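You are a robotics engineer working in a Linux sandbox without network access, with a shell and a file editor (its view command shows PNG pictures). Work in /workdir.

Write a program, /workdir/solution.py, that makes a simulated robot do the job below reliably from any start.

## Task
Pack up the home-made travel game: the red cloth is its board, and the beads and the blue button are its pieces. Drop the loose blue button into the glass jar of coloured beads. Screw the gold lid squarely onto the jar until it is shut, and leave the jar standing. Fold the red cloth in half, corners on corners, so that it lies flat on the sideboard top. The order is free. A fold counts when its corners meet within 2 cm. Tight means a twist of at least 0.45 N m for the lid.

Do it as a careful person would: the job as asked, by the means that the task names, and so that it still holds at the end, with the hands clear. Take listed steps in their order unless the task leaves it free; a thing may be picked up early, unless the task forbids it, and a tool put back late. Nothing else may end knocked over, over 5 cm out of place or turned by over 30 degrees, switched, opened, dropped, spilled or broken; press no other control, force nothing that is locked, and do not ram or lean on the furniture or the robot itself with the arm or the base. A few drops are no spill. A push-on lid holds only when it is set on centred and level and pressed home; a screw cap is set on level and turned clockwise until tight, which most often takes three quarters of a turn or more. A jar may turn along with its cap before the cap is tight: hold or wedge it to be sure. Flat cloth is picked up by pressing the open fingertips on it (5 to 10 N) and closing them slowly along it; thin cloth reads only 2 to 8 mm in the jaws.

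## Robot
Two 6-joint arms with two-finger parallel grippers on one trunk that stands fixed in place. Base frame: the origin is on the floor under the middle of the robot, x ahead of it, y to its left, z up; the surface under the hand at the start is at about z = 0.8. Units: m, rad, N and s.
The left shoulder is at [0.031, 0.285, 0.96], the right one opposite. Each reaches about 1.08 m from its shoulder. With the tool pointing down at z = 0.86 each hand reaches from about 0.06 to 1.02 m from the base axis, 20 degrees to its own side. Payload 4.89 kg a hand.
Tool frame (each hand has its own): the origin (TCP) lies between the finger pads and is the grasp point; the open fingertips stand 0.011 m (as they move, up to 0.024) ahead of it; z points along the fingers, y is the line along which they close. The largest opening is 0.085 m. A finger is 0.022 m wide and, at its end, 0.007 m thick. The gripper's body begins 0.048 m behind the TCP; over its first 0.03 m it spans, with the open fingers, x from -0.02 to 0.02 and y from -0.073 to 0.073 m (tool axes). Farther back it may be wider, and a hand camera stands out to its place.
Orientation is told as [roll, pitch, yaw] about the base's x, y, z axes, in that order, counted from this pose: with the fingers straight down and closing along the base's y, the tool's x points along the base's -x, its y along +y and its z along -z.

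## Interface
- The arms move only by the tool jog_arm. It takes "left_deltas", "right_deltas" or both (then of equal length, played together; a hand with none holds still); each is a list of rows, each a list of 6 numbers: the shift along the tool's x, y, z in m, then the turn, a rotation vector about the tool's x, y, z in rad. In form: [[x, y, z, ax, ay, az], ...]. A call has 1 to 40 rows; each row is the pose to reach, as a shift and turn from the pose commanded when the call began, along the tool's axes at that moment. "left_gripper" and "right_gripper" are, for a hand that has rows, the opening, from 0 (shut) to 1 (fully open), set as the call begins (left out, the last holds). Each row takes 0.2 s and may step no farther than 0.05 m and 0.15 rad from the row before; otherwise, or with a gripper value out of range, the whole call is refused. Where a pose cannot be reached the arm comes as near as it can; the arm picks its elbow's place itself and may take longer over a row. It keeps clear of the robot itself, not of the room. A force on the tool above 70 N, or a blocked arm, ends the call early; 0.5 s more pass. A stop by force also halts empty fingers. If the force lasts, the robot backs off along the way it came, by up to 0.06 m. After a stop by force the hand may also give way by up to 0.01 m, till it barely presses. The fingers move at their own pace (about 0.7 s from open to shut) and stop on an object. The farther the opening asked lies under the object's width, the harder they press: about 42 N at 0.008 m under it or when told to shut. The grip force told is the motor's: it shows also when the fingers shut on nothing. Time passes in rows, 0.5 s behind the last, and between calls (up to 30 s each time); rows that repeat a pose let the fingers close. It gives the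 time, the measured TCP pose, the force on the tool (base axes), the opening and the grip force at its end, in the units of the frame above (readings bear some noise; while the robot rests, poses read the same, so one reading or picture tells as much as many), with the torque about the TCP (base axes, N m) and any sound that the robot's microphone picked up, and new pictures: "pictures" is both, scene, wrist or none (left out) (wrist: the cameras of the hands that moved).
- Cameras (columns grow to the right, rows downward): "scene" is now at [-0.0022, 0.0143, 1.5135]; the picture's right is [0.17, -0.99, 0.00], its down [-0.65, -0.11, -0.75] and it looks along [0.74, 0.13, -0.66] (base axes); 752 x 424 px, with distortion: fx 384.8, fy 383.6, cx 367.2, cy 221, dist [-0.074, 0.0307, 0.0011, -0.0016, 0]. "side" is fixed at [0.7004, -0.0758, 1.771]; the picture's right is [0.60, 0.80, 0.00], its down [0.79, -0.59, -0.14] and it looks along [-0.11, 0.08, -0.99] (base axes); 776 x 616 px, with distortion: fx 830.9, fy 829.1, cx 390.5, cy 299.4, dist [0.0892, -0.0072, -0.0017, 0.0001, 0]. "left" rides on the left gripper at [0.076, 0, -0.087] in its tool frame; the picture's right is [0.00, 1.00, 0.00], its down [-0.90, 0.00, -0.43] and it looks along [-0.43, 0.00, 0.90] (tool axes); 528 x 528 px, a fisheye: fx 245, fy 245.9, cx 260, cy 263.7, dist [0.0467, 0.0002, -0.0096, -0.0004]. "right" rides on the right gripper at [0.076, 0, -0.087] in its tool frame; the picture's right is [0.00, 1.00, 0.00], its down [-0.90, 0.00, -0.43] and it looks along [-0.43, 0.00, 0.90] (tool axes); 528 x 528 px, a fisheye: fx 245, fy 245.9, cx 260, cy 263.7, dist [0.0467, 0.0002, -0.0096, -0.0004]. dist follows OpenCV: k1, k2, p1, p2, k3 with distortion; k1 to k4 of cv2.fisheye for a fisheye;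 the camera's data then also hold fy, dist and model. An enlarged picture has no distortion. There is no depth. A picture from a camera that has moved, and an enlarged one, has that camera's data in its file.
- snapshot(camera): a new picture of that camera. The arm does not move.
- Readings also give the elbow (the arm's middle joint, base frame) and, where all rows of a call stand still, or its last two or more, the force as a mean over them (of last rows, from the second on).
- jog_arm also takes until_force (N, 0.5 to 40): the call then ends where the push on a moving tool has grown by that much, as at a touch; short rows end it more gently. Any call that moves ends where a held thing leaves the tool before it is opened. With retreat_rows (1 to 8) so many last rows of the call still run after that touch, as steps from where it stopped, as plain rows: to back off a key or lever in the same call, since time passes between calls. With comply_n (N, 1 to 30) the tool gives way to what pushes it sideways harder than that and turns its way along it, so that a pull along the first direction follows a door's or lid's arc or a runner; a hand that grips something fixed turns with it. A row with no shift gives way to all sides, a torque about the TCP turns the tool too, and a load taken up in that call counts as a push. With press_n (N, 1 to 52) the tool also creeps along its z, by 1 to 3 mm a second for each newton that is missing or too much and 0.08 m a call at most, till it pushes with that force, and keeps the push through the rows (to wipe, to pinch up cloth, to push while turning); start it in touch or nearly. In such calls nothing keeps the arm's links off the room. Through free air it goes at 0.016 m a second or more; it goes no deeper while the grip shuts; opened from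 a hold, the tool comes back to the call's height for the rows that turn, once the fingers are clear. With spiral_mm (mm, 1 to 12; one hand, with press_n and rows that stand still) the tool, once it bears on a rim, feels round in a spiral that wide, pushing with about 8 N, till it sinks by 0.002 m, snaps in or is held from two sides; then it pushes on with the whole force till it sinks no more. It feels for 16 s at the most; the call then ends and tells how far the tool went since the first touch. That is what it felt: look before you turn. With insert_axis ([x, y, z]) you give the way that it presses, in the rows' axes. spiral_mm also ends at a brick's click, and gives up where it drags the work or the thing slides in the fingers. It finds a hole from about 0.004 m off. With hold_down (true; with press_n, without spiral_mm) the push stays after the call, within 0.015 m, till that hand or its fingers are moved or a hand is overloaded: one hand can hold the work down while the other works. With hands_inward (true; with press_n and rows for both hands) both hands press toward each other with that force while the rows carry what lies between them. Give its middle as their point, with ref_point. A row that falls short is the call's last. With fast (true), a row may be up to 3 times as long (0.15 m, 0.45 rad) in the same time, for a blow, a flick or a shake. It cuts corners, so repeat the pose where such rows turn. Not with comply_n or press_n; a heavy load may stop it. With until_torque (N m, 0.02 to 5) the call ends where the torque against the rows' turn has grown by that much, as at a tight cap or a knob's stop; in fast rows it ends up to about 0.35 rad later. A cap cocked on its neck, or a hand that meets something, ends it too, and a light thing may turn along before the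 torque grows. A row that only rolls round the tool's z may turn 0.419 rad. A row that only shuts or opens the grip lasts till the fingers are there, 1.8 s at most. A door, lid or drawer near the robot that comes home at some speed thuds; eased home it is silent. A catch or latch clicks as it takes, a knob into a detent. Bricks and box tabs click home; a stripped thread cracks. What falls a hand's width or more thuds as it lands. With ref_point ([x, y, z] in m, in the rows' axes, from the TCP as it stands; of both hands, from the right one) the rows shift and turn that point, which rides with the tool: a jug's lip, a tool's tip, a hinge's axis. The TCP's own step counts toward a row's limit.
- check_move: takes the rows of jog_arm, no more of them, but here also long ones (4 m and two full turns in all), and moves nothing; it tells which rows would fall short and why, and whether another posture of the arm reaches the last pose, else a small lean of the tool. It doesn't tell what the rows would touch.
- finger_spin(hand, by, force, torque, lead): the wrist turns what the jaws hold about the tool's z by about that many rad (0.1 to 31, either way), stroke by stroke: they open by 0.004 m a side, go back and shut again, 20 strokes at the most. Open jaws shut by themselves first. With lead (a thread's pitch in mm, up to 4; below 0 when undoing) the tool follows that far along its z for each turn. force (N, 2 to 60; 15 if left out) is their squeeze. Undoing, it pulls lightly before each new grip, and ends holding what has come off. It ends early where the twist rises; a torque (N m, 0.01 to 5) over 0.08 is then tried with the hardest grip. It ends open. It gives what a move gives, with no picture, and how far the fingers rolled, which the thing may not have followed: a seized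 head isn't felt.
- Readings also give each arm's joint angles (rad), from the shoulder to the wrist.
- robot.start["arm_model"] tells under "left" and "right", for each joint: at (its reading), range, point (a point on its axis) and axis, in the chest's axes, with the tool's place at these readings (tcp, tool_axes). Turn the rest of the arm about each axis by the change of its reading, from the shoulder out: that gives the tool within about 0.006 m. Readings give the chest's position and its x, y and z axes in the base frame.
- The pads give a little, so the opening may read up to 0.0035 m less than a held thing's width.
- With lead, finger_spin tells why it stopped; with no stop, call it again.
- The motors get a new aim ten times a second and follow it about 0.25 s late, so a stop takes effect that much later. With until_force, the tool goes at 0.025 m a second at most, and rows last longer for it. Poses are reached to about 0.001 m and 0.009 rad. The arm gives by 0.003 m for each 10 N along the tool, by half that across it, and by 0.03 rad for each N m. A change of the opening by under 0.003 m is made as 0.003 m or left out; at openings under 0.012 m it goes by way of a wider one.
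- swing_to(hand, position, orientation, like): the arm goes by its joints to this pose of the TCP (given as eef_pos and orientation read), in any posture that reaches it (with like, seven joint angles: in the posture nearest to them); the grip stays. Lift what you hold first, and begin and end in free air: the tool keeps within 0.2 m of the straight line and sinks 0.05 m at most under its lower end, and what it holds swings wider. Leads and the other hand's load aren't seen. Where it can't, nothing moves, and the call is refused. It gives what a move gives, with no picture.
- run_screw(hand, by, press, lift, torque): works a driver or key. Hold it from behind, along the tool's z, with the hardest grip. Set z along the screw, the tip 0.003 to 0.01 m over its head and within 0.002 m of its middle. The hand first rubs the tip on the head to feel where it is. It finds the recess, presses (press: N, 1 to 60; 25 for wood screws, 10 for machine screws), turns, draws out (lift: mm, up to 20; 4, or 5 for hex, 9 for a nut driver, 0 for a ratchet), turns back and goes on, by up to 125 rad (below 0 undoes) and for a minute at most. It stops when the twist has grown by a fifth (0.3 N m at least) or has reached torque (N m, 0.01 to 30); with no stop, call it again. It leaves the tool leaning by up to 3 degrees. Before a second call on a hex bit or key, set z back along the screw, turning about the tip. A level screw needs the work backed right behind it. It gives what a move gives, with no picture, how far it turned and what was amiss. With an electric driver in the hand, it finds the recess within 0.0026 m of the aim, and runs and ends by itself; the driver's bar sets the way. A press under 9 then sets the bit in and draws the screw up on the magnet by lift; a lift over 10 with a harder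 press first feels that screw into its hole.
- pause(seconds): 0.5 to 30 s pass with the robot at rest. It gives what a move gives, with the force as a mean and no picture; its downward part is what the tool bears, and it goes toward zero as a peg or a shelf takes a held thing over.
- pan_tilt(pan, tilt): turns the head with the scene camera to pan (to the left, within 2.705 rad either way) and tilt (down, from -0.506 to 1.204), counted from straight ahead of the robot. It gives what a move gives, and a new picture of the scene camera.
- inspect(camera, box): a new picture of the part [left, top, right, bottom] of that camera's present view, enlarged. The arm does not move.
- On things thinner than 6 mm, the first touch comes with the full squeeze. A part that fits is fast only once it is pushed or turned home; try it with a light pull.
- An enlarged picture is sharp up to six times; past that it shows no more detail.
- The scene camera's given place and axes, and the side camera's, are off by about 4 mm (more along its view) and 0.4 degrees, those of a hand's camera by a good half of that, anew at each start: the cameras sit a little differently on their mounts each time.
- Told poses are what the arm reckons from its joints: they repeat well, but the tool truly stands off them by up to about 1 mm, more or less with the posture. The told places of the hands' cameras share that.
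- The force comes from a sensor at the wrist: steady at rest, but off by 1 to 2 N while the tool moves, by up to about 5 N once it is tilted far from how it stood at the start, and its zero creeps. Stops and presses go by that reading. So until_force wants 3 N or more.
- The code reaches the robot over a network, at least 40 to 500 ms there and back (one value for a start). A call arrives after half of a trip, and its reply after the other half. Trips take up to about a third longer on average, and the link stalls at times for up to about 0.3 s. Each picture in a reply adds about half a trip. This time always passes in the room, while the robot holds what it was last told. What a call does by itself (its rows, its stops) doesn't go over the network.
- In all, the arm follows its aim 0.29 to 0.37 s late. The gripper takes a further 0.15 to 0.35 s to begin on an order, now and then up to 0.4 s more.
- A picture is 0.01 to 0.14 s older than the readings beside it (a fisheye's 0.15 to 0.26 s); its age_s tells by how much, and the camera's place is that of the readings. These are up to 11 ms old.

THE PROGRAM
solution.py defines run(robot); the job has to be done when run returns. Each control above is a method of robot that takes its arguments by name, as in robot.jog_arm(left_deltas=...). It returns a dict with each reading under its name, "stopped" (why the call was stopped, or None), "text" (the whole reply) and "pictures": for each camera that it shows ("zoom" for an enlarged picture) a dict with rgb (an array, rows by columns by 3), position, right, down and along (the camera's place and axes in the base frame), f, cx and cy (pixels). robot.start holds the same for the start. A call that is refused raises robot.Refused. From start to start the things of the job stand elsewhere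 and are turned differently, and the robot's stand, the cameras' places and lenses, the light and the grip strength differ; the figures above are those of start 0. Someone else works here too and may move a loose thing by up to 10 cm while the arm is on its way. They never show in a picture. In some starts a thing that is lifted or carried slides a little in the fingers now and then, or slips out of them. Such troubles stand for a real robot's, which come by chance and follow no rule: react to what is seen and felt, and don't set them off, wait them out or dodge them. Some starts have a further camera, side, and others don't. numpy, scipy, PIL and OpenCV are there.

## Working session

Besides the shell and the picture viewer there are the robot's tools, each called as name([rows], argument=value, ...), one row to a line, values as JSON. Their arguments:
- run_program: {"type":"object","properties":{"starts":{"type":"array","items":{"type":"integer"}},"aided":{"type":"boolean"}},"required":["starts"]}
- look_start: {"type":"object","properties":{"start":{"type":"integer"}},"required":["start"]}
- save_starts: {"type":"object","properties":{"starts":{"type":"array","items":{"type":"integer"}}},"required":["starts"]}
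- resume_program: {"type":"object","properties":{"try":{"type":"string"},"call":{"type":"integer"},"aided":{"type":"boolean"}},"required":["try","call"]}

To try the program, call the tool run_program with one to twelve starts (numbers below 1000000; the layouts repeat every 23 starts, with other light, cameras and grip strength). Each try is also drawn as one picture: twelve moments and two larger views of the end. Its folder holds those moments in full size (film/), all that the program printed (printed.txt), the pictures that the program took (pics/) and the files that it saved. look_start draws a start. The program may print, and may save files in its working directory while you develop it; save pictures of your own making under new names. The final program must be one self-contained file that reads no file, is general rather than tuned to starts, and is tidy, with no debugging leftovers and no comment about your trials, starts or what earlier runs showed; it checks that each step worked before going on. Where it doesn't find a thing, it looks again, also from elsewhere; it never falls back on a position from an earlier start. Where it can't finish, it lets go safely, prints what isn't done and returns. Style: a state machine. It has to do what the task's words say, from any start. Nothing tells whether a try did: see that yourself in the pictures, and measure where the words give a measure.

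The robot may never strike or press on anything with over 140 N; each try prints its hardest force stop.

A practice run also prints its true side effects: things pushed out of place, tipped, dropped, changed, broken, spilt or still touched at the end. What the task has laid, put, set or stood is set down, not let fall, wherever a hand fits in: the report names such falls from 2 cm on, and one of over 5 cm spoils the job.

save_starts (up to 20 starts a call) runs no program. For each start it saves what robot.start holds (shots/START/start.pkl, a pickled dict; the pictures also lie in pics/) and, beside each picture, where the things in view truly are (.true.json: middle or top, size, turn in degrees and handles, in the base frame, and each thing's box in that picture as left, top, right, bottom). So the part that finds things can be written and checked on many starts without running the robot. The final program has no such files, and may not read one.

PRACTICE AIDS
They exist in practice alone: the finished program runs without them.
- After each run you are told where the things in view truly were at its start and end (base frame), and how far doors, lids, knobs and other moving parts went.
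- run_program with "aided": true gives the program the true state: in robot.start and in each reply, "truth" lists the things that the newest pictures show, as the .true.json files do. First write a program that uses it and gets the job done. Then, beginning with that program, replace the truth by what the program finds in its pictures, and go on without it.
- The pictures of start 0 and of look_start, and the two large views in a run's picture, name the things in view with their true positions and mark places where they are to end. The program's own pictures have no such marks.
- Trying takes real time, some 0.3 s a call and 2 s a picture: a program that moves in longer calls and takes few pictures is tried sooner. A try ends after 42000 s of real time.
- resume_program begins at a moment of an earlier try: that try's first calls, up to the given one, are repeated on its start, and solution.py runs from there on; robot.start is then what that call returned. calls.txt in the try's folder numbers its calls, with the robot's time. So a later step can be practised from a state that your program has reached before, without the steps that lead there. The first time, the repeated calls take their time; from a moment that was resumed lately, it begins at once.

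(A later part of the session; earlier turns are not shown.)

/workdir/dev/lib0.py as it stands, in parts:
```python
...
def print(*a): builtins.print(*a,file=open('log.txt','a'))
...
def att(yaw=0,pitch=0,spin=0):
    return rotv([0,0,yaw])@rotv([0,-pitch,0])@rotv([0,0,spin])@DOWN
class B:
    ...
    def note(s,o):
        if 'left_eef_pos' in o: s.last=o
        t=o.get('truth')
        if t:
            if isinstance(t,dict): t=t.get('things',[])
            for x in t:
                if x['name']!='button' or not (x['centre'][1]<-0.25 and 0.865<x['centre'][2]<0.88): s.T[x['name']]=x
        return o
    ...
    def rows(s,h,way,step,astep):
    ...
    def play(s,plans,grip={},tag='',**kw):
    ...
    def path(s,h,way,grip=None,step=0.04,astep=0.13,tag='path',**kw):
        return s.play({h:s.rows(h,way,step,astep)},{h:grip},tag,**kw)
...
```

```bash
cd /workdir; cat dev/e5.py; echo -------; cat dev/e6.py; echo ------; cat dev/e7.py; cat dev/mont.py dev/lg.sh
```

```text
def run(robot):
    b=B(robot); T=b.T; sc=robot.start['pictures']['scene']
    Z=np.array([0,0,1.]); k=[0]
    def look(tag,P):
        k[0]+=1
        b.zoom('scene',sc,P,0.13,f'a{k[0]}_{tag}')
        for n in ('bead jar','lid','button'):
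            if n in T: print('   ',tag,n,T[n]['centre'],T[n].get('yaw'),T[n].get('tilt'),T[n].get('foot_top_z'),{a:x for a,x in T[n].items() if a not in('name','centre','yaw','tilt','foot_top_z','box','size')})
    jar=np.array(T['bead jar']['centre'])*[1,1,0]; lid=np.array([0.87,0.13,0]); btn=np.array(T['button']['centre'])*[1,1,0]
    spot=np.array([0.60,0.16,0])
    h='left'; R=att(-0.35,0.35); off=Z*0.905-R[:,2]*0.008
    b.go(h,jar+off-R[:,2]*0.06,R,grip=0.085); b.snap(h,'j1'); jar=np.array(T['bead jar']['centre'])*[1,1,0]
    b.go(h,jar+off,R,step=0.01,until_force=5); b.snap(h,'j2')
    b.grip(h,0.0); b.snap(h,'j3')
    b.go(h,jar+off+Z*0.03,R,step=0.01,hold=3); look('lift',jar+Z*0.88)
    b.go(h,spot+off+Z*0.03,R,step=0.03)
    b.go(h,spot+off-Z*0.005,R,step=0.004,until_force=4)
    b.grip(h,0.085); b.go(h,spot+off+Z*0.08,R); b.snap(h,'j4'); spot=np.array(T['bead jar']['centre'])*[1,1,0]
    b.go(h,[0.5,0.28,1.15],att(0))
    h='right'; R=att(0.3,0.15); tipo=-R[:,2]*0.0238
    b.go(h,btn+Z*0.98,R,grip=0.036); b.snap(h,'b1'); btn=np.array(T['button']['centre'])*[1,1,0]
    b.go(h,btn+Z*0.815+tipo,R); b.snap(h,'b2')
    b.go(h,btn+Z*0.79+tipo,R,step=0.003,until_force=4)
    p=b.pose(h)[0]; b.go(h,p+Z*0.0012,R); b.grip(h,0.0); b.snap(h,'b3')
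    b.go(h,p+Z*0.15,R); b.snap(h,'b4')
    R=att(0.8); b.go(h,spot+Z*0.97,R); b.go(h,spot+Z*0.927,R,step=0.01,until_force=4); look('in',spot+Z*0.88)
    b.grip(h,0.027,n=3); b.go(h,spot+Z*0.97,R); p=b.snap(h,'b5')
    b.go(h,spot+Z*0.97-R[:,0]*0.076,R); p=b.snap(h,'b6'); b.zoom(h,p,spot+Z*0.86,0.05,'b7'); look('drop',spot+Z*0.88)
    # holder
    pit=np.radians(76); d=spot[:2]-[0.06,-0.42]; az=np.arctan2(d[1],d[0])-np.arcsin((0.127+0.2423*np.sin(pit))/np.hypot(*d))+np.pi/2
    R=att(az,pit,np.pi); hp=spot+Z*0.845; hz=R[:,2]*[1,1,0]
    b.go(h,hp-hz*0.12+Z*0.15,att(0)); b.go(h,hp-hz*0.12+Z*0.15,att(az,0,np.pi)); b.go(h,hp-hz*0.1+Z*0.02,R,grip=0.085); print(b.last['right_joint angles']); b.snap(h,'h1')
    b.go(h,hp-hz*0.003,R,step=0.01,until_force=5); b.snap(h,'h2'); b.grip(h,0.0); look('hold',spot+Z*0.88); spot=np.array(T['bead jar']['centre'])*[1,1,0]
    h='left'; R=att(0)
    b.go(h,[0.55,0.15,1.1],R); b.go(h,lid+Z*1.0,R); b.go(h,lid+Z*0.88,R); b.snap(h,'l1'); lid=np.array(T['lid']['centre'])*[1,1,0]
    b.go(h,lid+Z*0.8215,R); b.snap(h,'l2'); b.grip(h,0); b.snap(h,'l3'); b.go(h,lid+Z*0.96,R); b.snap(h,'l4')
    R=att(0.3); b.go(h,spot+Z*0.96,R); b.snap(h,'l5'); b.go(h,spot+Z*0.936,R); b.snap(h,'l6'); b.snap('right','h3'); look('over',spot+Z*0.88)
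    b.go(h,spot+Z*0.9,R,step=0.003,until_force=5); b.snap('right','h4'); look('on',spot+Z*0.88)
    b.jog(h,[[0]*6]*3,press_n=8)
    for i in range(8):
        o=b.jog(h,[[0,0,0,0,0,0.1*j] for j in range(1,16)],press_n=8,until_torque=0.6); b.snap('right',f'h5{i}'); look('turn',spot+Z*0.88); b.show('holder','right')
        if o['stopped']: break
        b.grip(h,0.075); p=b.pose(h)[0]; b.go(h,p,R); b.grip(h,0)
    b.note(robot.pause(seconds=0.5)); b.show('pause',h); b.show('pause','right')
    b.grip(h,0.085); p,R=b.pose(h); b.go(h,p+Z*0.1,R); b.snap(h,'l7')
    b.grip('right',0.085); p,R=b.pose('right'); b.go('right',p-R[:,2]*0.1,R); b.snap('right','h6'); look('end',spot+Z*0.88)
-------
def run(robot):
    b=B(robot); T=b.T; Z=np.array([0,0,1.]); k=[0]
    sc=b.snap('scene','s0')
    def look(tag):
        b.snap('left','l_'+tag)
        print('   ',tag,[(n,T[n]['centre'],T[n].get('yaw'),T[n].get('tilt')) for n in ('bead jar','lid') if n in T])
    spot=np.array([0.6005,0.16,0]); h='right'
    b.go('left',spot+Z*0.98,att(1.9))
    p,R=b.pose(h); hz=R[:,2]*[1,1,0]
    b.grip(h,0.085); b.go(h,spot+Z*0.836-hz*0.008,R,step=0.004); b.grip(h,0)
    h='left'; R=att(1.9)
    for off in (0.005,0.003,-0.002):
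        d=(R[:,0]+R[:,1]*np.sign(off-0.004))*off*0.707
        b.go(h,b.pose(h)[0]*[1,1,0]+Z*0.936,R,step=0.005); b.go(h,spot+d+Z*0.936,R); b.go(h,spot+d+Z*0.9,R,step=0.002,until_force=3)
        b.jog(h,[[0]*6]*3,press_n=8,spiral_mm=6); look(f'off{off}')
    if b.pose(h)[0][2]>0.924: return
    b.grip(h,0.069); look('released')
    b.go(h,spot+Z*0.9208,R,hold=2); b.grip(h,0); b.show('holder','right')
    for i in range(8):
        o=b.jog(h,[[0,0,0,0,0,0.1*j] for j in (1,2,3,4,5,6,7,7,7)],press_n=6,until_torque=0.25); b.show('holder','right')
        if o['stopped']: break
    look('snug')
    for i in range(16):
        o=b.jog(h,[[0,0,0,0,0,0.025]]*3); print('      holder',o['right_ft_torque'],o['right_force'])
        if o['left_ft_torque'][2]>1.6: break
    look('tight')
    b.grip(h,0.069); p,R=b.pose(h); b.go(h,p+Z*0.1,R); look('off')
    b.grip('right',0.085); p,R=b.pose('right'); b.go('right',p-R[:,2]*0.1,R)
    az=np.arctan2(R[1,2],R[0,2]); b.go('right',p-R[:,2]*0.2+Z*0.15,att(az,0,np.pi)); b.go('right',[0.55,-0.2,1.1],att(0)); b.go('left',[0.6,0.1,1.1],att(-1.5))
    C=np.array(T['red patch']['own_corners']); ctr=C.mean(0)
    near=(C[0]+C[3])/2; far=(C[1]+C[2])/2; L=np.linalg.norm(far-near); u=(far-near)/L; yaw=np.arctan2(u[1],u[0]); v=np.cross(Z,u)
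    def look(tag):
        k[0]+=1
        b.save(f'd{k[0]}_{tag}',b.note(robot.inspect(camera='right',box=[160,185,360,335]))['pictures']['zoom'])
        t=T['red patch']; print('CL',tag,t['own_corners'],t['top_z'],t['lies_open'])
    w,a=0.02,0.004; ins=0.013; u=-u
    tip={'right':C[1]+u*(a+w/2)+v*ins,'left':C[2]+u*(a+w/2)-v*ins}
    R={'right':att(yaw+np.pi/2,0.0),'left':att(yaw-np.pi/2,0.0)}
    H=('left','right'); ax=np.cross(Z,u)
    def pose(h,d,lean):
        Q=rotv(ax*lean)@R[h]; return tip[h]+d-Q[:,2]*0.024,Q
    def both(ps,step=0.04,**kw):
        return b.play({h:b.rows(h,[pose(h,*x) for x in ps],step,0.13) for h in H},**kw)
    both([(Z*0.22,0)])
    both([(Z*0.008,0)],grip={h:w for h in H})
    o=b.note(robot.jog_arm(left_deltas=[[0]*6]*5,right_deltas=[[0]*6]*5,press_n=7))
    o=b.note(robot.jog_arm(left_deltas=[[0]*6]*1,right_deltas=[[0]*6]*1,press_n=7,left_gripper=0,right_gripper=0)); [b.show('pinch',h) for h in H]
    r=(L-w-a-0.005)/2; z0=0.005
    arc=lambda t:(u*r*(1-np.cos(t))+Z*(z0+0.88*r*np.sin(t)),0.8*min(1,t/2.0))
    both([arc(t) for t in np.linspace(0.15,np.pi,16)])
    look('down')
    end,ln=arc(np.pi); 
    both([(end+Z*0.005,ln)]*3,grip={h:0.014 for h in H}); look('open')
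    both([(end+Z*0.035+u*0.03,ln)],step=0.01); look('away')
    both([(end+Z*0.03-u*0.006,0)],grip={h:0 for h in H})
    both([(end+Z*0.006-u*0.003,0)],step=0.01)
    o=b.note(robot.jog_arm(left_deltas=[[0]*6]*5,right_deltas=[[0]*6]*5,press_n=5)); look('pat')
    both([(end+Z*0.04-u*0.003,0)],step=0.02); look('patted')
    both([(end+Z*0.04-u*0.108,0),(end+Z*0.006-u*0.108,0)],step=0.02)
    o=b.note(robot.jog_arm(left_deltas=[[0]*6]*5,right_deltas=[[0]*6]*5,press_n=5))
    both([(end+Z*0.04-u*0.108,0),(end+Z*0.07-u*0.055,0)],step=0.02); look('creased')
------
VAR={1:dict(dirn=-1,lean=0,w=0.018,a=0.002,z0=0.004),
     24:dict(dirn=-1,lean=0.5,w=0.026,a=-0.012,z0=0.005),
     13:dict(dirn=-1,lean=0.8,w=0.024,a=-0.014,z0=0.006),
     21:dict(dirn=-1,lean=0.0,w=0.03,a=-0.012,z0=0.004),
     5:dict(dirn=-1,lean=0.8,w=0.02,a=-0.013,z0=0.006)}
def run(robot):
    b=B(robot); T=b.T; sc=robot.start['pictures']['scene']; V=VAR[start_id(robot)]; print(V)
    Z=np.array([0,0,1.])
    C=np.array(T['red patch']['own_corners']); ctr=C.mean(0)
    near=(C[0]+C[3])/2; far=(C[1]+C[2])/2; L=np.linalg.norm(far-near); u=(far-near)/L; yaw=np.arctan2(u[1],u[0]); v=np.cross(Z,u)
    k=[0]; log=[]
    def look(tag):
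        k[0]+=1
        b.zoom('scene',sc,ctr+Z*0.03,0.14,f'a{k[0]}_{tag}')
        t=T['red patch']; log.append((tag,t['own_corners'],t['top_z'],t['lies_open']))
    w,a=V['w'],V['a']; ins=0.013; u=u*V['dirn']
    cr,cl=(C[0],C[3]) if V['dirn']>0 else (C[1],C[2])
    tip={'right':cr+u*(a+w/2)+v*ins,'left':cl+u*(a+w/2)-v*ins}
    R={'right':att(yaw+np.pi/2,0.1),'left':att(yaw-np.pi/2,0.05)}
    H=('left','right'); ax=np.cross(Z,u)
    def pose(h,d,lean):
        Q=rotv(ax*lean)@R[h]; return tip[h]+d-Q[:,2]*0.024,Q
    def both(ps,step=0.04,**kw):
        return b.play({h:b.rows(h,[pose(h,*x) for x in ps],step,0.13) for h in H},**kw)
    both([(Z*0.3,0)])
    both([(Z*0.008,0)],grip={h:w for h in H})
    o=b.note(robot.jog_arm(left_deltas=[[0]*6]*5,right_deltas=[[0]*6]*5,press_n=9)); [b.show('press',h) for h in H]
    o=b.note(robot.jog_arm(left_deltas=[[0]*6]*1,right_deltas=[[0]*6]*1,press_n=9,left_gripper=0,right_gripper=0)); [b.show('pinch',h) for h in H]
    look('pinch'); rp=b.snap('right','c1_pinch'); b.zoom('right',rp,b.pose('right')[0]+b.pose('right')[1][:,2]*0.025,0.025,'d1')
    box=[210,225,310,325]
    def close(n): b.save(n,b.note(robot.inspect(camera='right',box=box))['pictures']['zoom'])
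    r=(L-(a+w)-0.005)/2; z0=V['z0']
    arc=lambda t:(u*r*(1-np.cos(t))+Z*(z0+0.88*r*np.sin(t)),V['lean']*min(1,t/2.0))
    both([arc(t) for t in np.linspace(0.15,np.pi,16)])
    look('down'); close('d2')
    end,ln=arc(np.pi)
    both([(end+Z*0.007*np.sin(ln),ln)]*3,grip={h:0.018 for h in H})
    both([(end+(Z*np.cos(ln)+u*np.sin(ln))*0.045,ln)],step=0.01); close('d3')
    look('end')
    for l in log: print('CL',*l)
import sys, cv2, numpy as np
out=sys.argv[1]; cols=int(sys.argv[2]); h=int(sys.argv[3]); fs=sys.argv[4:]
ims=[]
for f in fs:
    i=cv2.imread(f); i=cv2.resize(i,(int(i.shape[1]*h/i.shape[0]),h),interpolation=cv2.INTER_AREA if h<i.shape[0] else cv2.INTER_CUBIC)
    cv2.putText(i,'/'.join(f.split('/')[-2:])[-34:],(3,14),0,0.45,(0,255,255),1); ims.append(i)
rows=[np.hstack(ims[i:i+cols]) for i in range(0,len(ims),cols)]
W=max(r.shape[1] for r in rows)
cv2.imwrite(out,np.vstack([np.pad(r,((0,0),(0,W-r.shape[1]),(0,0))) for r in rows]))
sed -e 's/stop=None//' -e 's/the force on the tool changed by as much.*/TOUCH/' "$@" | cut -c1-200
```

```bash
cd /workdir; python dev/mont.py dev/m.png 4 225 $(for i in $(seq 0 22); do ls shots/$i/pics/*scene.png; done); ls shots/0/pics; cat shots/0/pics/*scene.true.json | head -c 3000; nproc; free -g
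```

```text
000_left.json
000_left.png
000_left.true.json
000_right.json
000_right.png
000_right.true.json
000_scene.json
000_scene.png
000_scene.true.json
000_side.json
000_side.png
000_side.true.json
{"time_s": 0.0, "things": [{"name": "button", "centre": [0.713, -0.184, 0.802], "size": [0.022, 0.021, 0.004], "yaw": -161.0, "tilt": 0, "foot_top_z": [0.8, 0.804], "box": [490, 254, 498, 261]}, {"name": "bead jar", "centre": [0.814, 0.03, 0.854], "size": [0.072, 0.072, 0.108], "yaw": -67.0, "tilt": 0, "foot_top_z": [0.8, 0.908], "box": [401, 186, 429, 231]}, {"name": "red patch", "centre": [0.62, -0.02, 0.8], "corners": [[0.751, 0.056, 0.8], [0.501, 0.073, 0.8], [0.489, -0.096, 0.8], [0.739, -0.114, 0.8]], "top_z": 0.801, "own_corners": [[0.489, -0.096, 0.8], [0.739, -0.114, 0.8], [0.751, 0.056, 0.8], [0.501, 0.073, 0.8]], "lies_open": 1.0, "box": [383, 238, 466, 329]}, {"name": "sideboard top", "top": [0.67, 0.15, 0.8], "size": [1.38, 0.508], "yaw": -90.0}, {"name": "press dial", "centre": [0.461, 0.29, 0.85], "handles": [[0.459, 0.29, 0.85]], "moves": "turns", "axis": [1.0, 0.0, 0.0], "pivot": [0.469, 0.29, 0.85], "now": 0.0, "shut_open": [0.0, 270.0], "box": [273, 296, 286, 306]}, {"name": "press power key", "centre": [0.468, 0.355, 0.832], "handles": [[0.465, 0.355, 0.832]], "moves": "slides", "axis": [1.0, 0.0, 0.0], "now": -0.0, "shut_open": [0.0, 0.002], "box": [249, 296, 259, 303]}, {"name": "press platen", "centre": [0.637, 0.57, 1.048], "handles": [[0.623, 0.57, 1.205]], "moves": "turns", "axis": [0.0, 1.0, 0.0], "pivot": [0.735, 0.57, 0.91], "now": 55.0, "shut_open": [0.0, 55.0], "box": [75, 96, 256, 200]}, {"name": "heat press", "centre": [0.623, 0.485, 0.867], "size": [0.47, 0.335, 0.135], "yaw": -90.0, "tilt": 0, "foot_top_z": [0.8, 0.935], "box": [99, 179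, 319, 310]}, {"name": "heart pattern", "centre": [0.535, -0.38, 0.8], "corners": [[0.645, -0.525, 0.8], [0.635, -0.228, 0.8], [0.425, -0.235, 0.8], [0.435, -0.532, 0.8]], "top_z": 0.8, "own_corners": [[0.425, -0.235, 0.8], [0.435, -0.532, 0.8], [0.645, -0.525, 0.8], [0.635, -0.228, 0.8]], "lies_open": 1.0, "box": [514, 282, 684, 383]}, {"name": "lid", "centre": [0.82, 0.13, 0.807], "size": [0.061, 0.061, 0.015], "yaw": -90.0, "tilt": 0, "foot_top_z": [0.8, 0.815], "box": [368, 208, 389, 225]}]}2
               total        used        free      shared  buff/cache   available
Mem:               3           0           3           0           0           3
Swap:              0           0           0
```

View /workdir/dev/m.png

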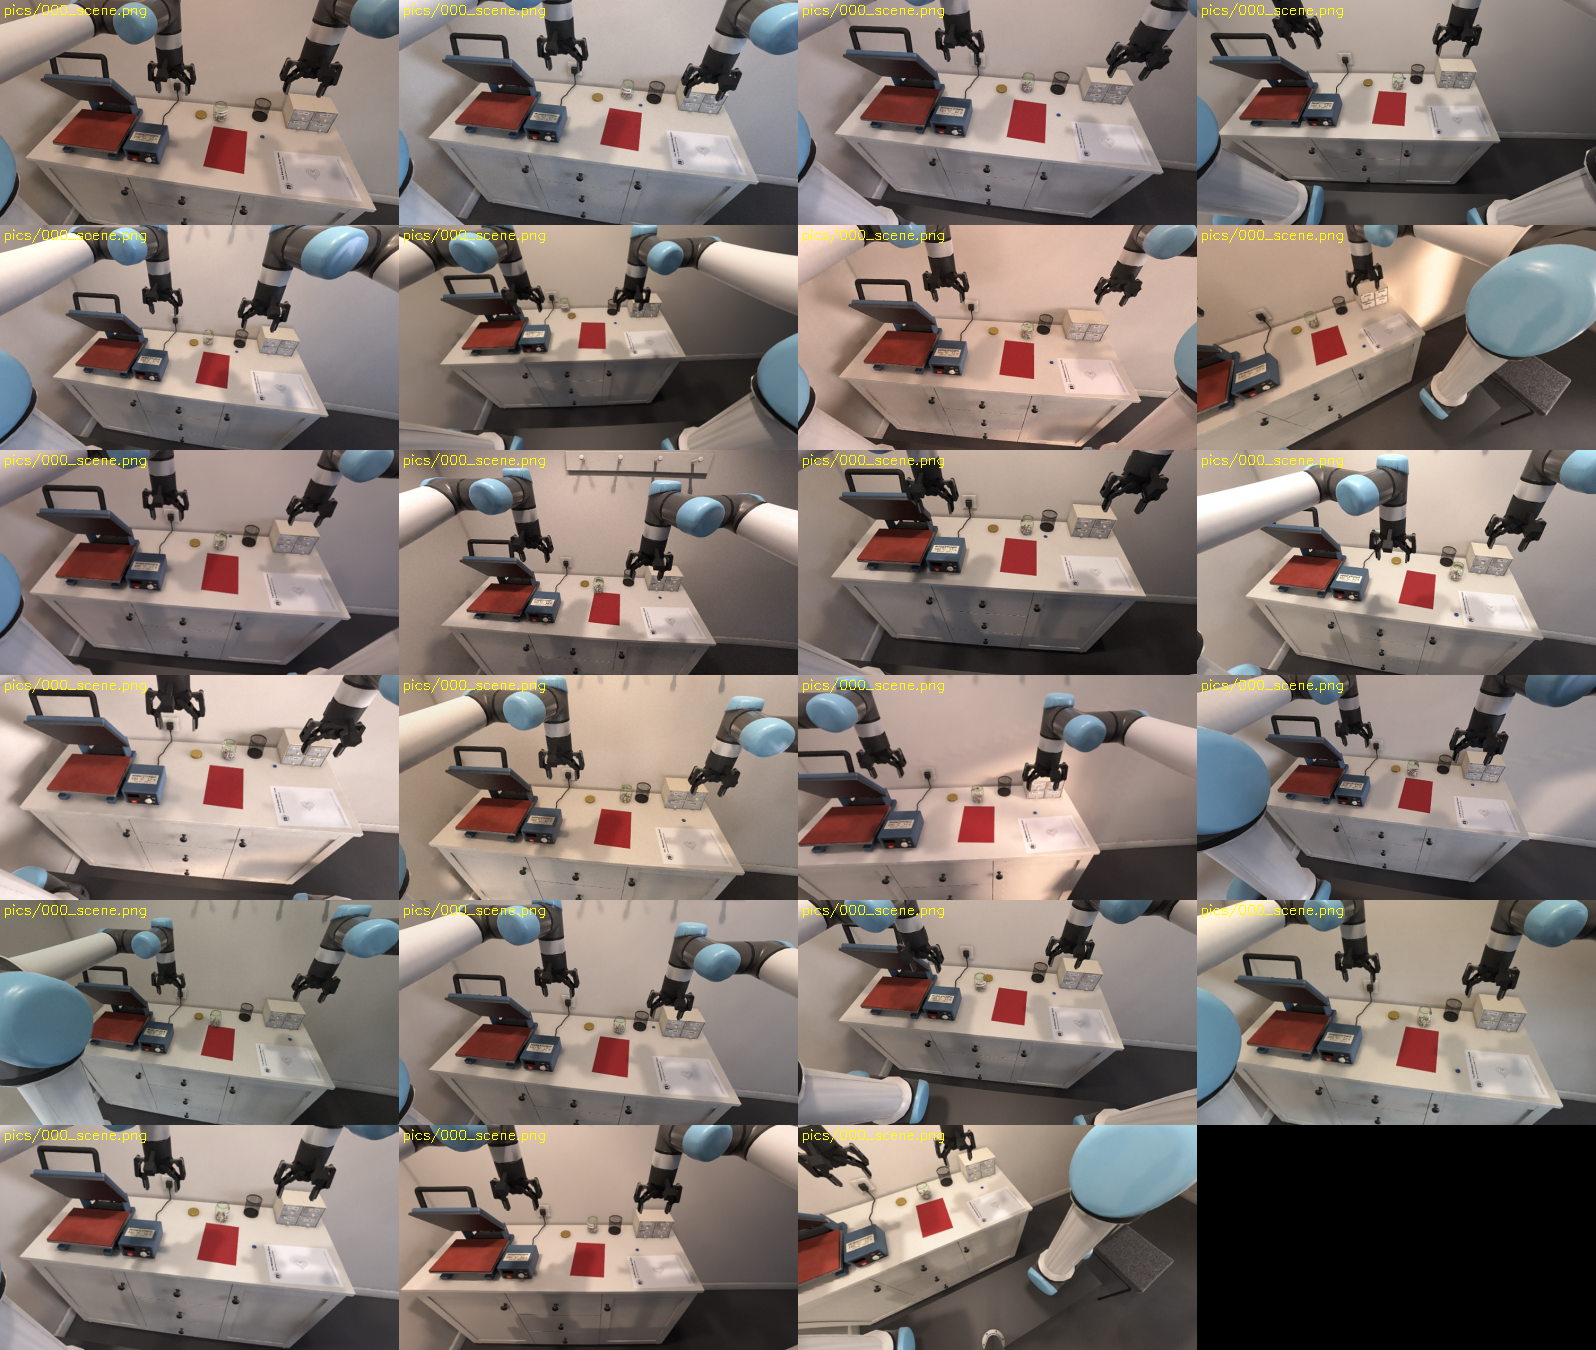

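```bash
cd /workdir; cat > dev/common.py <<'EOF'
import pickle, json, glob, numpy as np
def load(s):
    st=pickle.load(open(f'/workdir/shots/{s}/start.pkl','rb'))
    T={}
    for f in glob.glob(f'/workdir/shots/{s}/pics/*.true.json'):
        for t in json.load(open(f))['things']:
            if t['name']=='button' and t['centre'][2]>0.85: continue
            T[t['name']]=t
    return st,T
EOF
python - <<'EOF'
import sys; sys.path.insert(0,'dev')
from common import *
np.set_printoptions(precision=3,suppress=True)
names=set()
for s in range(23):
    st,T=load(s); names|=set(T)
    c=np.array(T['red patch']['centre'][:2]); C=np.array(T['red patch']['own_corners'])
    g=lambda n: np.array(T[n]['centre'][:2])-c if n in T else None
    print(s,c,round(np.degrees(np.arctan2(*(C[1]-C[0])[1::-1])),1),'jar',g('bead jar'),'btn',g('button'),'lid',g('lid'),'L',np.array(st['left_eef_pos']),'R',np.array(st['right_eef_pos']),round(st['left_orientation'][2],2),round(st['right_orientation'][2],2),'side' in st['pictures'])
print(names)
EOF
```

```text
0 [ 0.62 -0.02] -4.1 jar [0.194 0.05 ] btn [ 0.093 -0.164] lid [0.2  0.15] L [0.53  0.182 1.148] R [ 0.522 -0.204  1.192] 0.0 -0.0 True
1 [ 0.67 -0.02] -4.1 jar [ 0.244 -0.009] btn [ 0.177 -0.087] lid None L [0.528 0.19  1.186] R [ 0.51  -0.233  1.146] 0.0 0.0 True
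2 [ 0.62 -0.07] -4.1 jar [0.221 0.012] btn [ 0.047 -0.149] lid None L [0.528 0.188 1.163] R [ 0.505 -0.317  1.169] 0.0 0.0 True
3 [0.62 0.03] -4.1 jar [ 0.169 -0.04 ] btn [ 0.255 -0.083] lid None L [0.541 0.325 1.208] R [ 0.527 -0.191  1.192] 0.0 0.0 True
4 [ 0.62 -0.02] -4.1 jar [0.217 0.054] btn [ 0.16  -0.138] lid None L [0.523 0.203 1.203] R [ 0.454 -0.138  1.217] 0.0 0.0 True
5 [ 0.72 -0.02] -4.1 jar [0.282 0.203] btn [ 0.11  -0.166] lid None L [0.506 0.241 1.156] R [ 0.532 -0.173  1.13 ] 0.0 -0.0 True
6 [ 0.62 -0.07] -4.1 jar [ 0.176 -0.051] btn [-0.02  -0.174] lid None L [0.52  0.209 1.197] R [ 0.609 -0.39   1.166] 0.0 0.0 True
7 [0.62 0.03] -4.1 jar [0.193 0.038] btn [-0.122 -0.179] lid None L [0.563 0.357 1.2  ] R [ 0.515 -0.219  1.138] 0.0 0.0 True
8 [ 0.62 -0.07] -4.1 jar [0.185 0.01 ] btn [ 0.289 -0.056] lid None L [0.541 0.149 1.152] R [ 0.581 -0.328  1.134] 0.0 0.0 True
9 [ 0.671 -0.02 ] -4.1 jar [0.14  0.051] btn [ 0.1   -0.351] lid None L [0.495 0.262 1.221] R [ 0.452 -0.144  1.196] 0.0 0.0 True
10 [ 0.72 -0.07] -4.1 jar [ 0.19  -0.038] btn [ 0.158 -0.145] lid None L [0.515 0.221 1.178] R [ 0.505 -0.317  1.214] -0.0 0.0 True
11 [ 0.67 -0.02] -4.1 jar [ 0.111 -0.199] btn [-0.145 -0.184] lid None L [0.466 0.088 1.145] R [ 0.498 -0.258  1.211] 0.0 -0.0 True
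12 [ 0.62 -0.07] -4.1 jar [ 0.201 -0.015] btn [ 0.152 -0.253] lid None L [0.464 0.101 1.197] R [ 0.469 -0.307  1.138] -0.0 0.0 True
13 [ 0.67 -0.02] -4.1 jar [ 0.223 -0.061] btn [ 0.077 -0.371] lid None L [0.533 0.173 1.178] R [ 0.544 -0.323  1.137] 0.0 0.0 True
14 [0.67 0.03] -4.1 jar [0.173 0.   ] btn [ 0.053 -0.309] lid None L [0.572 0.329 1.164] R [ 0.52  -0.209  1.126] 0.0 -0.0 True
15 [ 0.67 -0.02] -4.1 jar [0.169 0.038] btn [ 0.126 -0.335] lid None L [0.591 0.259 1.142] R [ 0.447 -0.16   1.206] -0.0 0.0 True
16 [ 0.67 -0.02] -4.1 jar [0.142 0.035] btn [ 0.077 -0.419] lid [0.2  0.15] L [0.621 0.231 1.128] R [ 0.586 -0.332  1.18 ] 0.0 0.0 True
17 [ 0.62 -0.02] -4.1 jar [ 0.185 -0.032] btn [ 0.248 -0.248] lid None L [0.527 0.191 1.202] R [ 0.527 -0.19   1.141] -0.0 0.0 True
18 [ 0.62 -0.02] -4.1 jar [0.109 0.181] btn [ 0.12 -0.25] lid None L [0.47  0.305 1.123] R [ 0.528 -0.185  1.142] 0.0 0.0 True
19 [ 0.62 -0.02] -4.1 jar [ 0.166 -0.013] btn [-0.109 -0.168] lid [0.2  0.15] L [0.577 0.215 1.164] R [ 0.528 -0.187  1.176] 0.0 0.0 True
20 [ 0.67 -0.02] -4.1 jar [ 0.169 -0.001] btn [-0.01  -0.161] lid None L [0.53  0.184 1.163] R [ 0.519 -0.211  1.18 ] 0.0 0.0 True
21 [0.67 0.03] -4.1 jar [ 0.242 -0.02 ] btn [ 0.064 -0.276] lid None L [0.507 0.24  1.216] R [ 0.523 -0.2    1.193] 0.0 0.0 True
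22 [0.62 0.03] -4.1 jar [ 0.17  -0.007] btn [ 0.086 -0.351] lid [0.2  0.15] L [0.569 0.2   1.16 ] R [ 0.536 -0.161  1.134] 0.0 0.0 True
{'bead jar', 'heat press plug', 'small stones drawer', 'red patch', 'press power key', 'pot lid', 'press platen', 'small thread drawer', 'heart pattern', 'small spares drawer', 'small buttons drawer', 'lid', 'sideboard top', 'press dial', 'trimmings box', 'button', 'thread spool', 'heat press cord', 'heat press', 'pen pot'}
```

```bash
cd /workdir; ls runs/008_start1 | tr '\n' ' '; ls runs/003_start0 | tr '\n' ' '; cd runs/008_start1; python ../../dev/mont.py ../../dev/m.png 4 400 j1.png j2.png j4.png b1.png b3.png b6.png h1.png h2.png l1.png l4.png l5.png l7.png
```

```text
a10_turn.pkl a10_turn.png a11_turn.pkl a11_turn.png a12_end.pkl a12_end.png a1_lift.pkl a1_lift.png a2_in.pkl a2_in.png a3_drop.pkl a3_drop.png a4_hold.pkl a4_hold.png a5_over.pkl a5_over.png a6_on.pkl a6_on.png a7_turn.pkl a7_turn.png a8_turn.pkl a8_turn.png a9_turn.pkl a9_turn.png b1.pkl b1.png b2.pkl b2.png b3.pkl b3.png b4.pkl b4.png b5.pkl b5.png b6.pkl b6.png b7.pkl b7.png calls.txt film film.png h1.pkl h1.png h2.pkl h2.png h3.pkl h3.png h4.pkl h4.png h50.pkl h50.png h51.pkl h51.png h52.pkl h52.png h53.pkl h53.png h54.pkl h54.png h6.pkl h6.png j1.pkl j1.png j2.pkl j2.png j3.pkl j3.png j4.pkl j4.png l1.pkl l1.png l2.pkl l2.png l3.pkl l3.png l4.pkl l4.png l5.pkl l5.png l6.pkl l6.png l7.pkl l7.png log.txt pics printed.txt solution.py a_jar.pkl a_jar.png b_hand.pkl b_hand.png c_btn.pkl c_btn.png calls.txt d_lid.pkl d_lid.png e_jar.pkl e_jar.png f_jarz.pkl f_jarz.png film film.png g_jarside.pkl g_jarside.png pics printed.txt solution.py 
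```

View /workdir/dev/m.png

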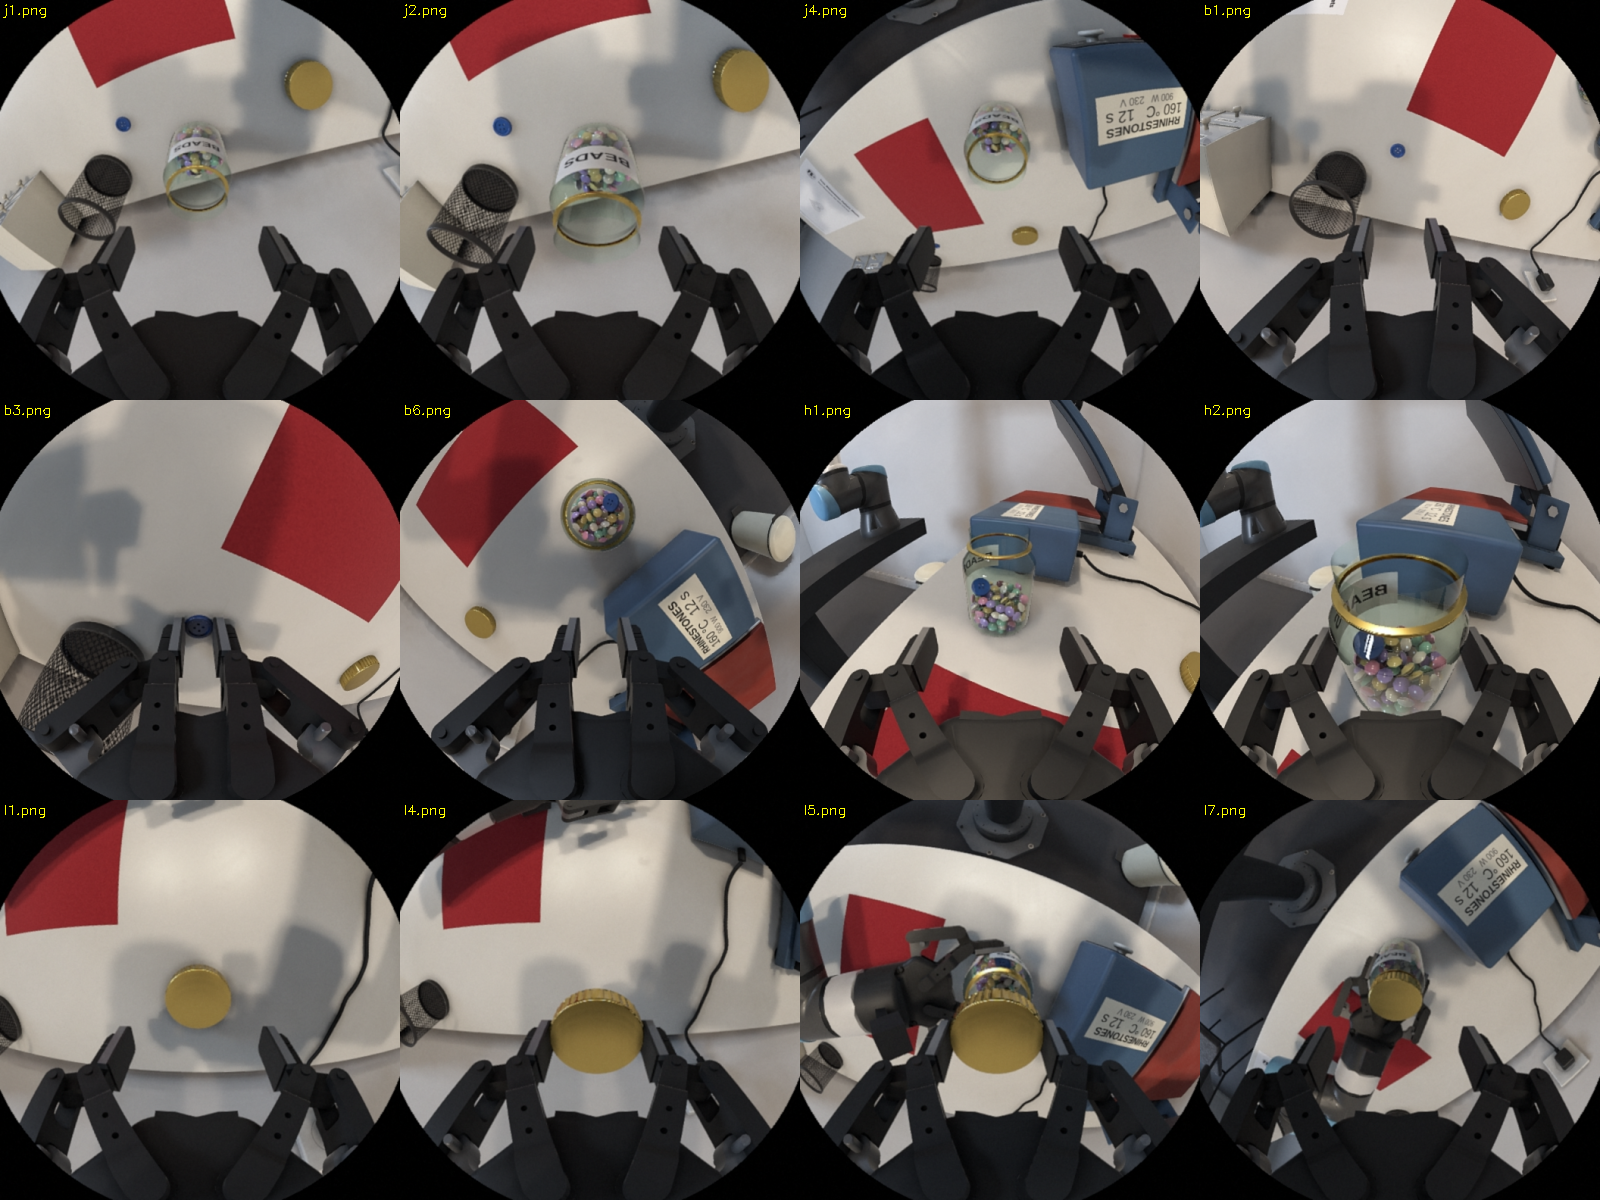

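```bash
cd /workdir; ls runs/008_start1/pics | head -12; cat runs/008_start1/pics/$(ls runs/008_start1/pics | grep left.json | sed -n 2p); echo; head -c 900 runs/008_start1/calls.txt
cat > dev/e8.py <<'EOF'
def run(robot):
    b=B(robot); c=np.array(b.T['red patch']['centre']); R=att(0,0.25); pics=[]
    for dx,dy in ((0,0.16),(0,0.06),(0.12,0.06),(0.12,0.16)):
        o=b.play({h:b.rows(h,[(c+[dx,dy-g,0.28],R)],0.045,0.13) for h,g in (('left',0),('right',0.34))})
        o=b.note(robot.jog_arm(left_deltas=[[0]*6],right_deltas=[[0]*6],pictures='wrist'))
        pics.append(o)
    pickle.dump({'o':pics,'T':b.T},open('survey.pkl','wb'))
EOF
cat dev/lib0.py dev/e8.py > solution.py
```

```text
000_left.json
000_left.png
000_right.json
000_right.png
000_scene.json
000_scene.png
000_side.json
000_side.png
002_left.json
002_left.png
005_left.json
005_left.png
{"position": [0.7965, 0.0137, 1.0252], "right": [0.3439, 0.939, 0.0007], "down": [0.6585, -0.2417, 0.7128], "along": [0.6694, -0.2447, -0.7014], "f": 245.0, "cx": 260.0, "cy": 263.7, "fy": 245.9, "dist": [0.0467, 0.0002, -0.0096, -0.0004], "model": "fisheye", "age_s": 0.252}
1 3.4 s jog_arm
2 3.7 s snapshot
3 7.1 s jog_arm
4 7.3 s snapshot
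5 9.8 s jog_arm
6 10.1 s snapshot
7 12.3 s jog_arm
8 12.6 s inspect
9 16.2 s jog_arm
10 18.9 s jog_arm
11 20.6 s jog_arm
12 21.9 s jog_arm
13 22.2 s snapshot
14 24.4 s jog_arm
15 27.4 s jog_arm
16 27.7 s snapshot
17 29.5 s jog_arm
18 29.8 s snapshot
19 32.2 s jog_arm
20 33.3 s jog_arm
21 35.0 s jog_arm
22 35.2 s snapshot
23 37.0 s jog_arm
24 37.3 s snapshot
25 40.3 s jog_arm
26 42.9 s jog_arm
27 43.1 s inspect
28 45.2 s jog_arm
29 46.5 s jog_arm
30 46.7 s snapshot
31 48.1 s jog_arm
32 48.4 s snapshot
33 48.7 s inspect
34 49.1 s inspect
35 51.5 s jog_arm
36 54.4 s jog_arm
37 57.5 s jog_arm
38 57.8 s snapshot
39 62.6 s jog_arm
40 62.9 s snapshot
41 65.3 s jog_arm
42 65.6 s inspect
43 67.4 s jog_arm
44 70.2 s jog_arm
45 71.9 s jog_arm
46 72.2 s snapshot
47 73.6 s jog_arm
48 73.8 s snapshot
49 76.4 s jog_arm
50 76.6 s snapshot
```

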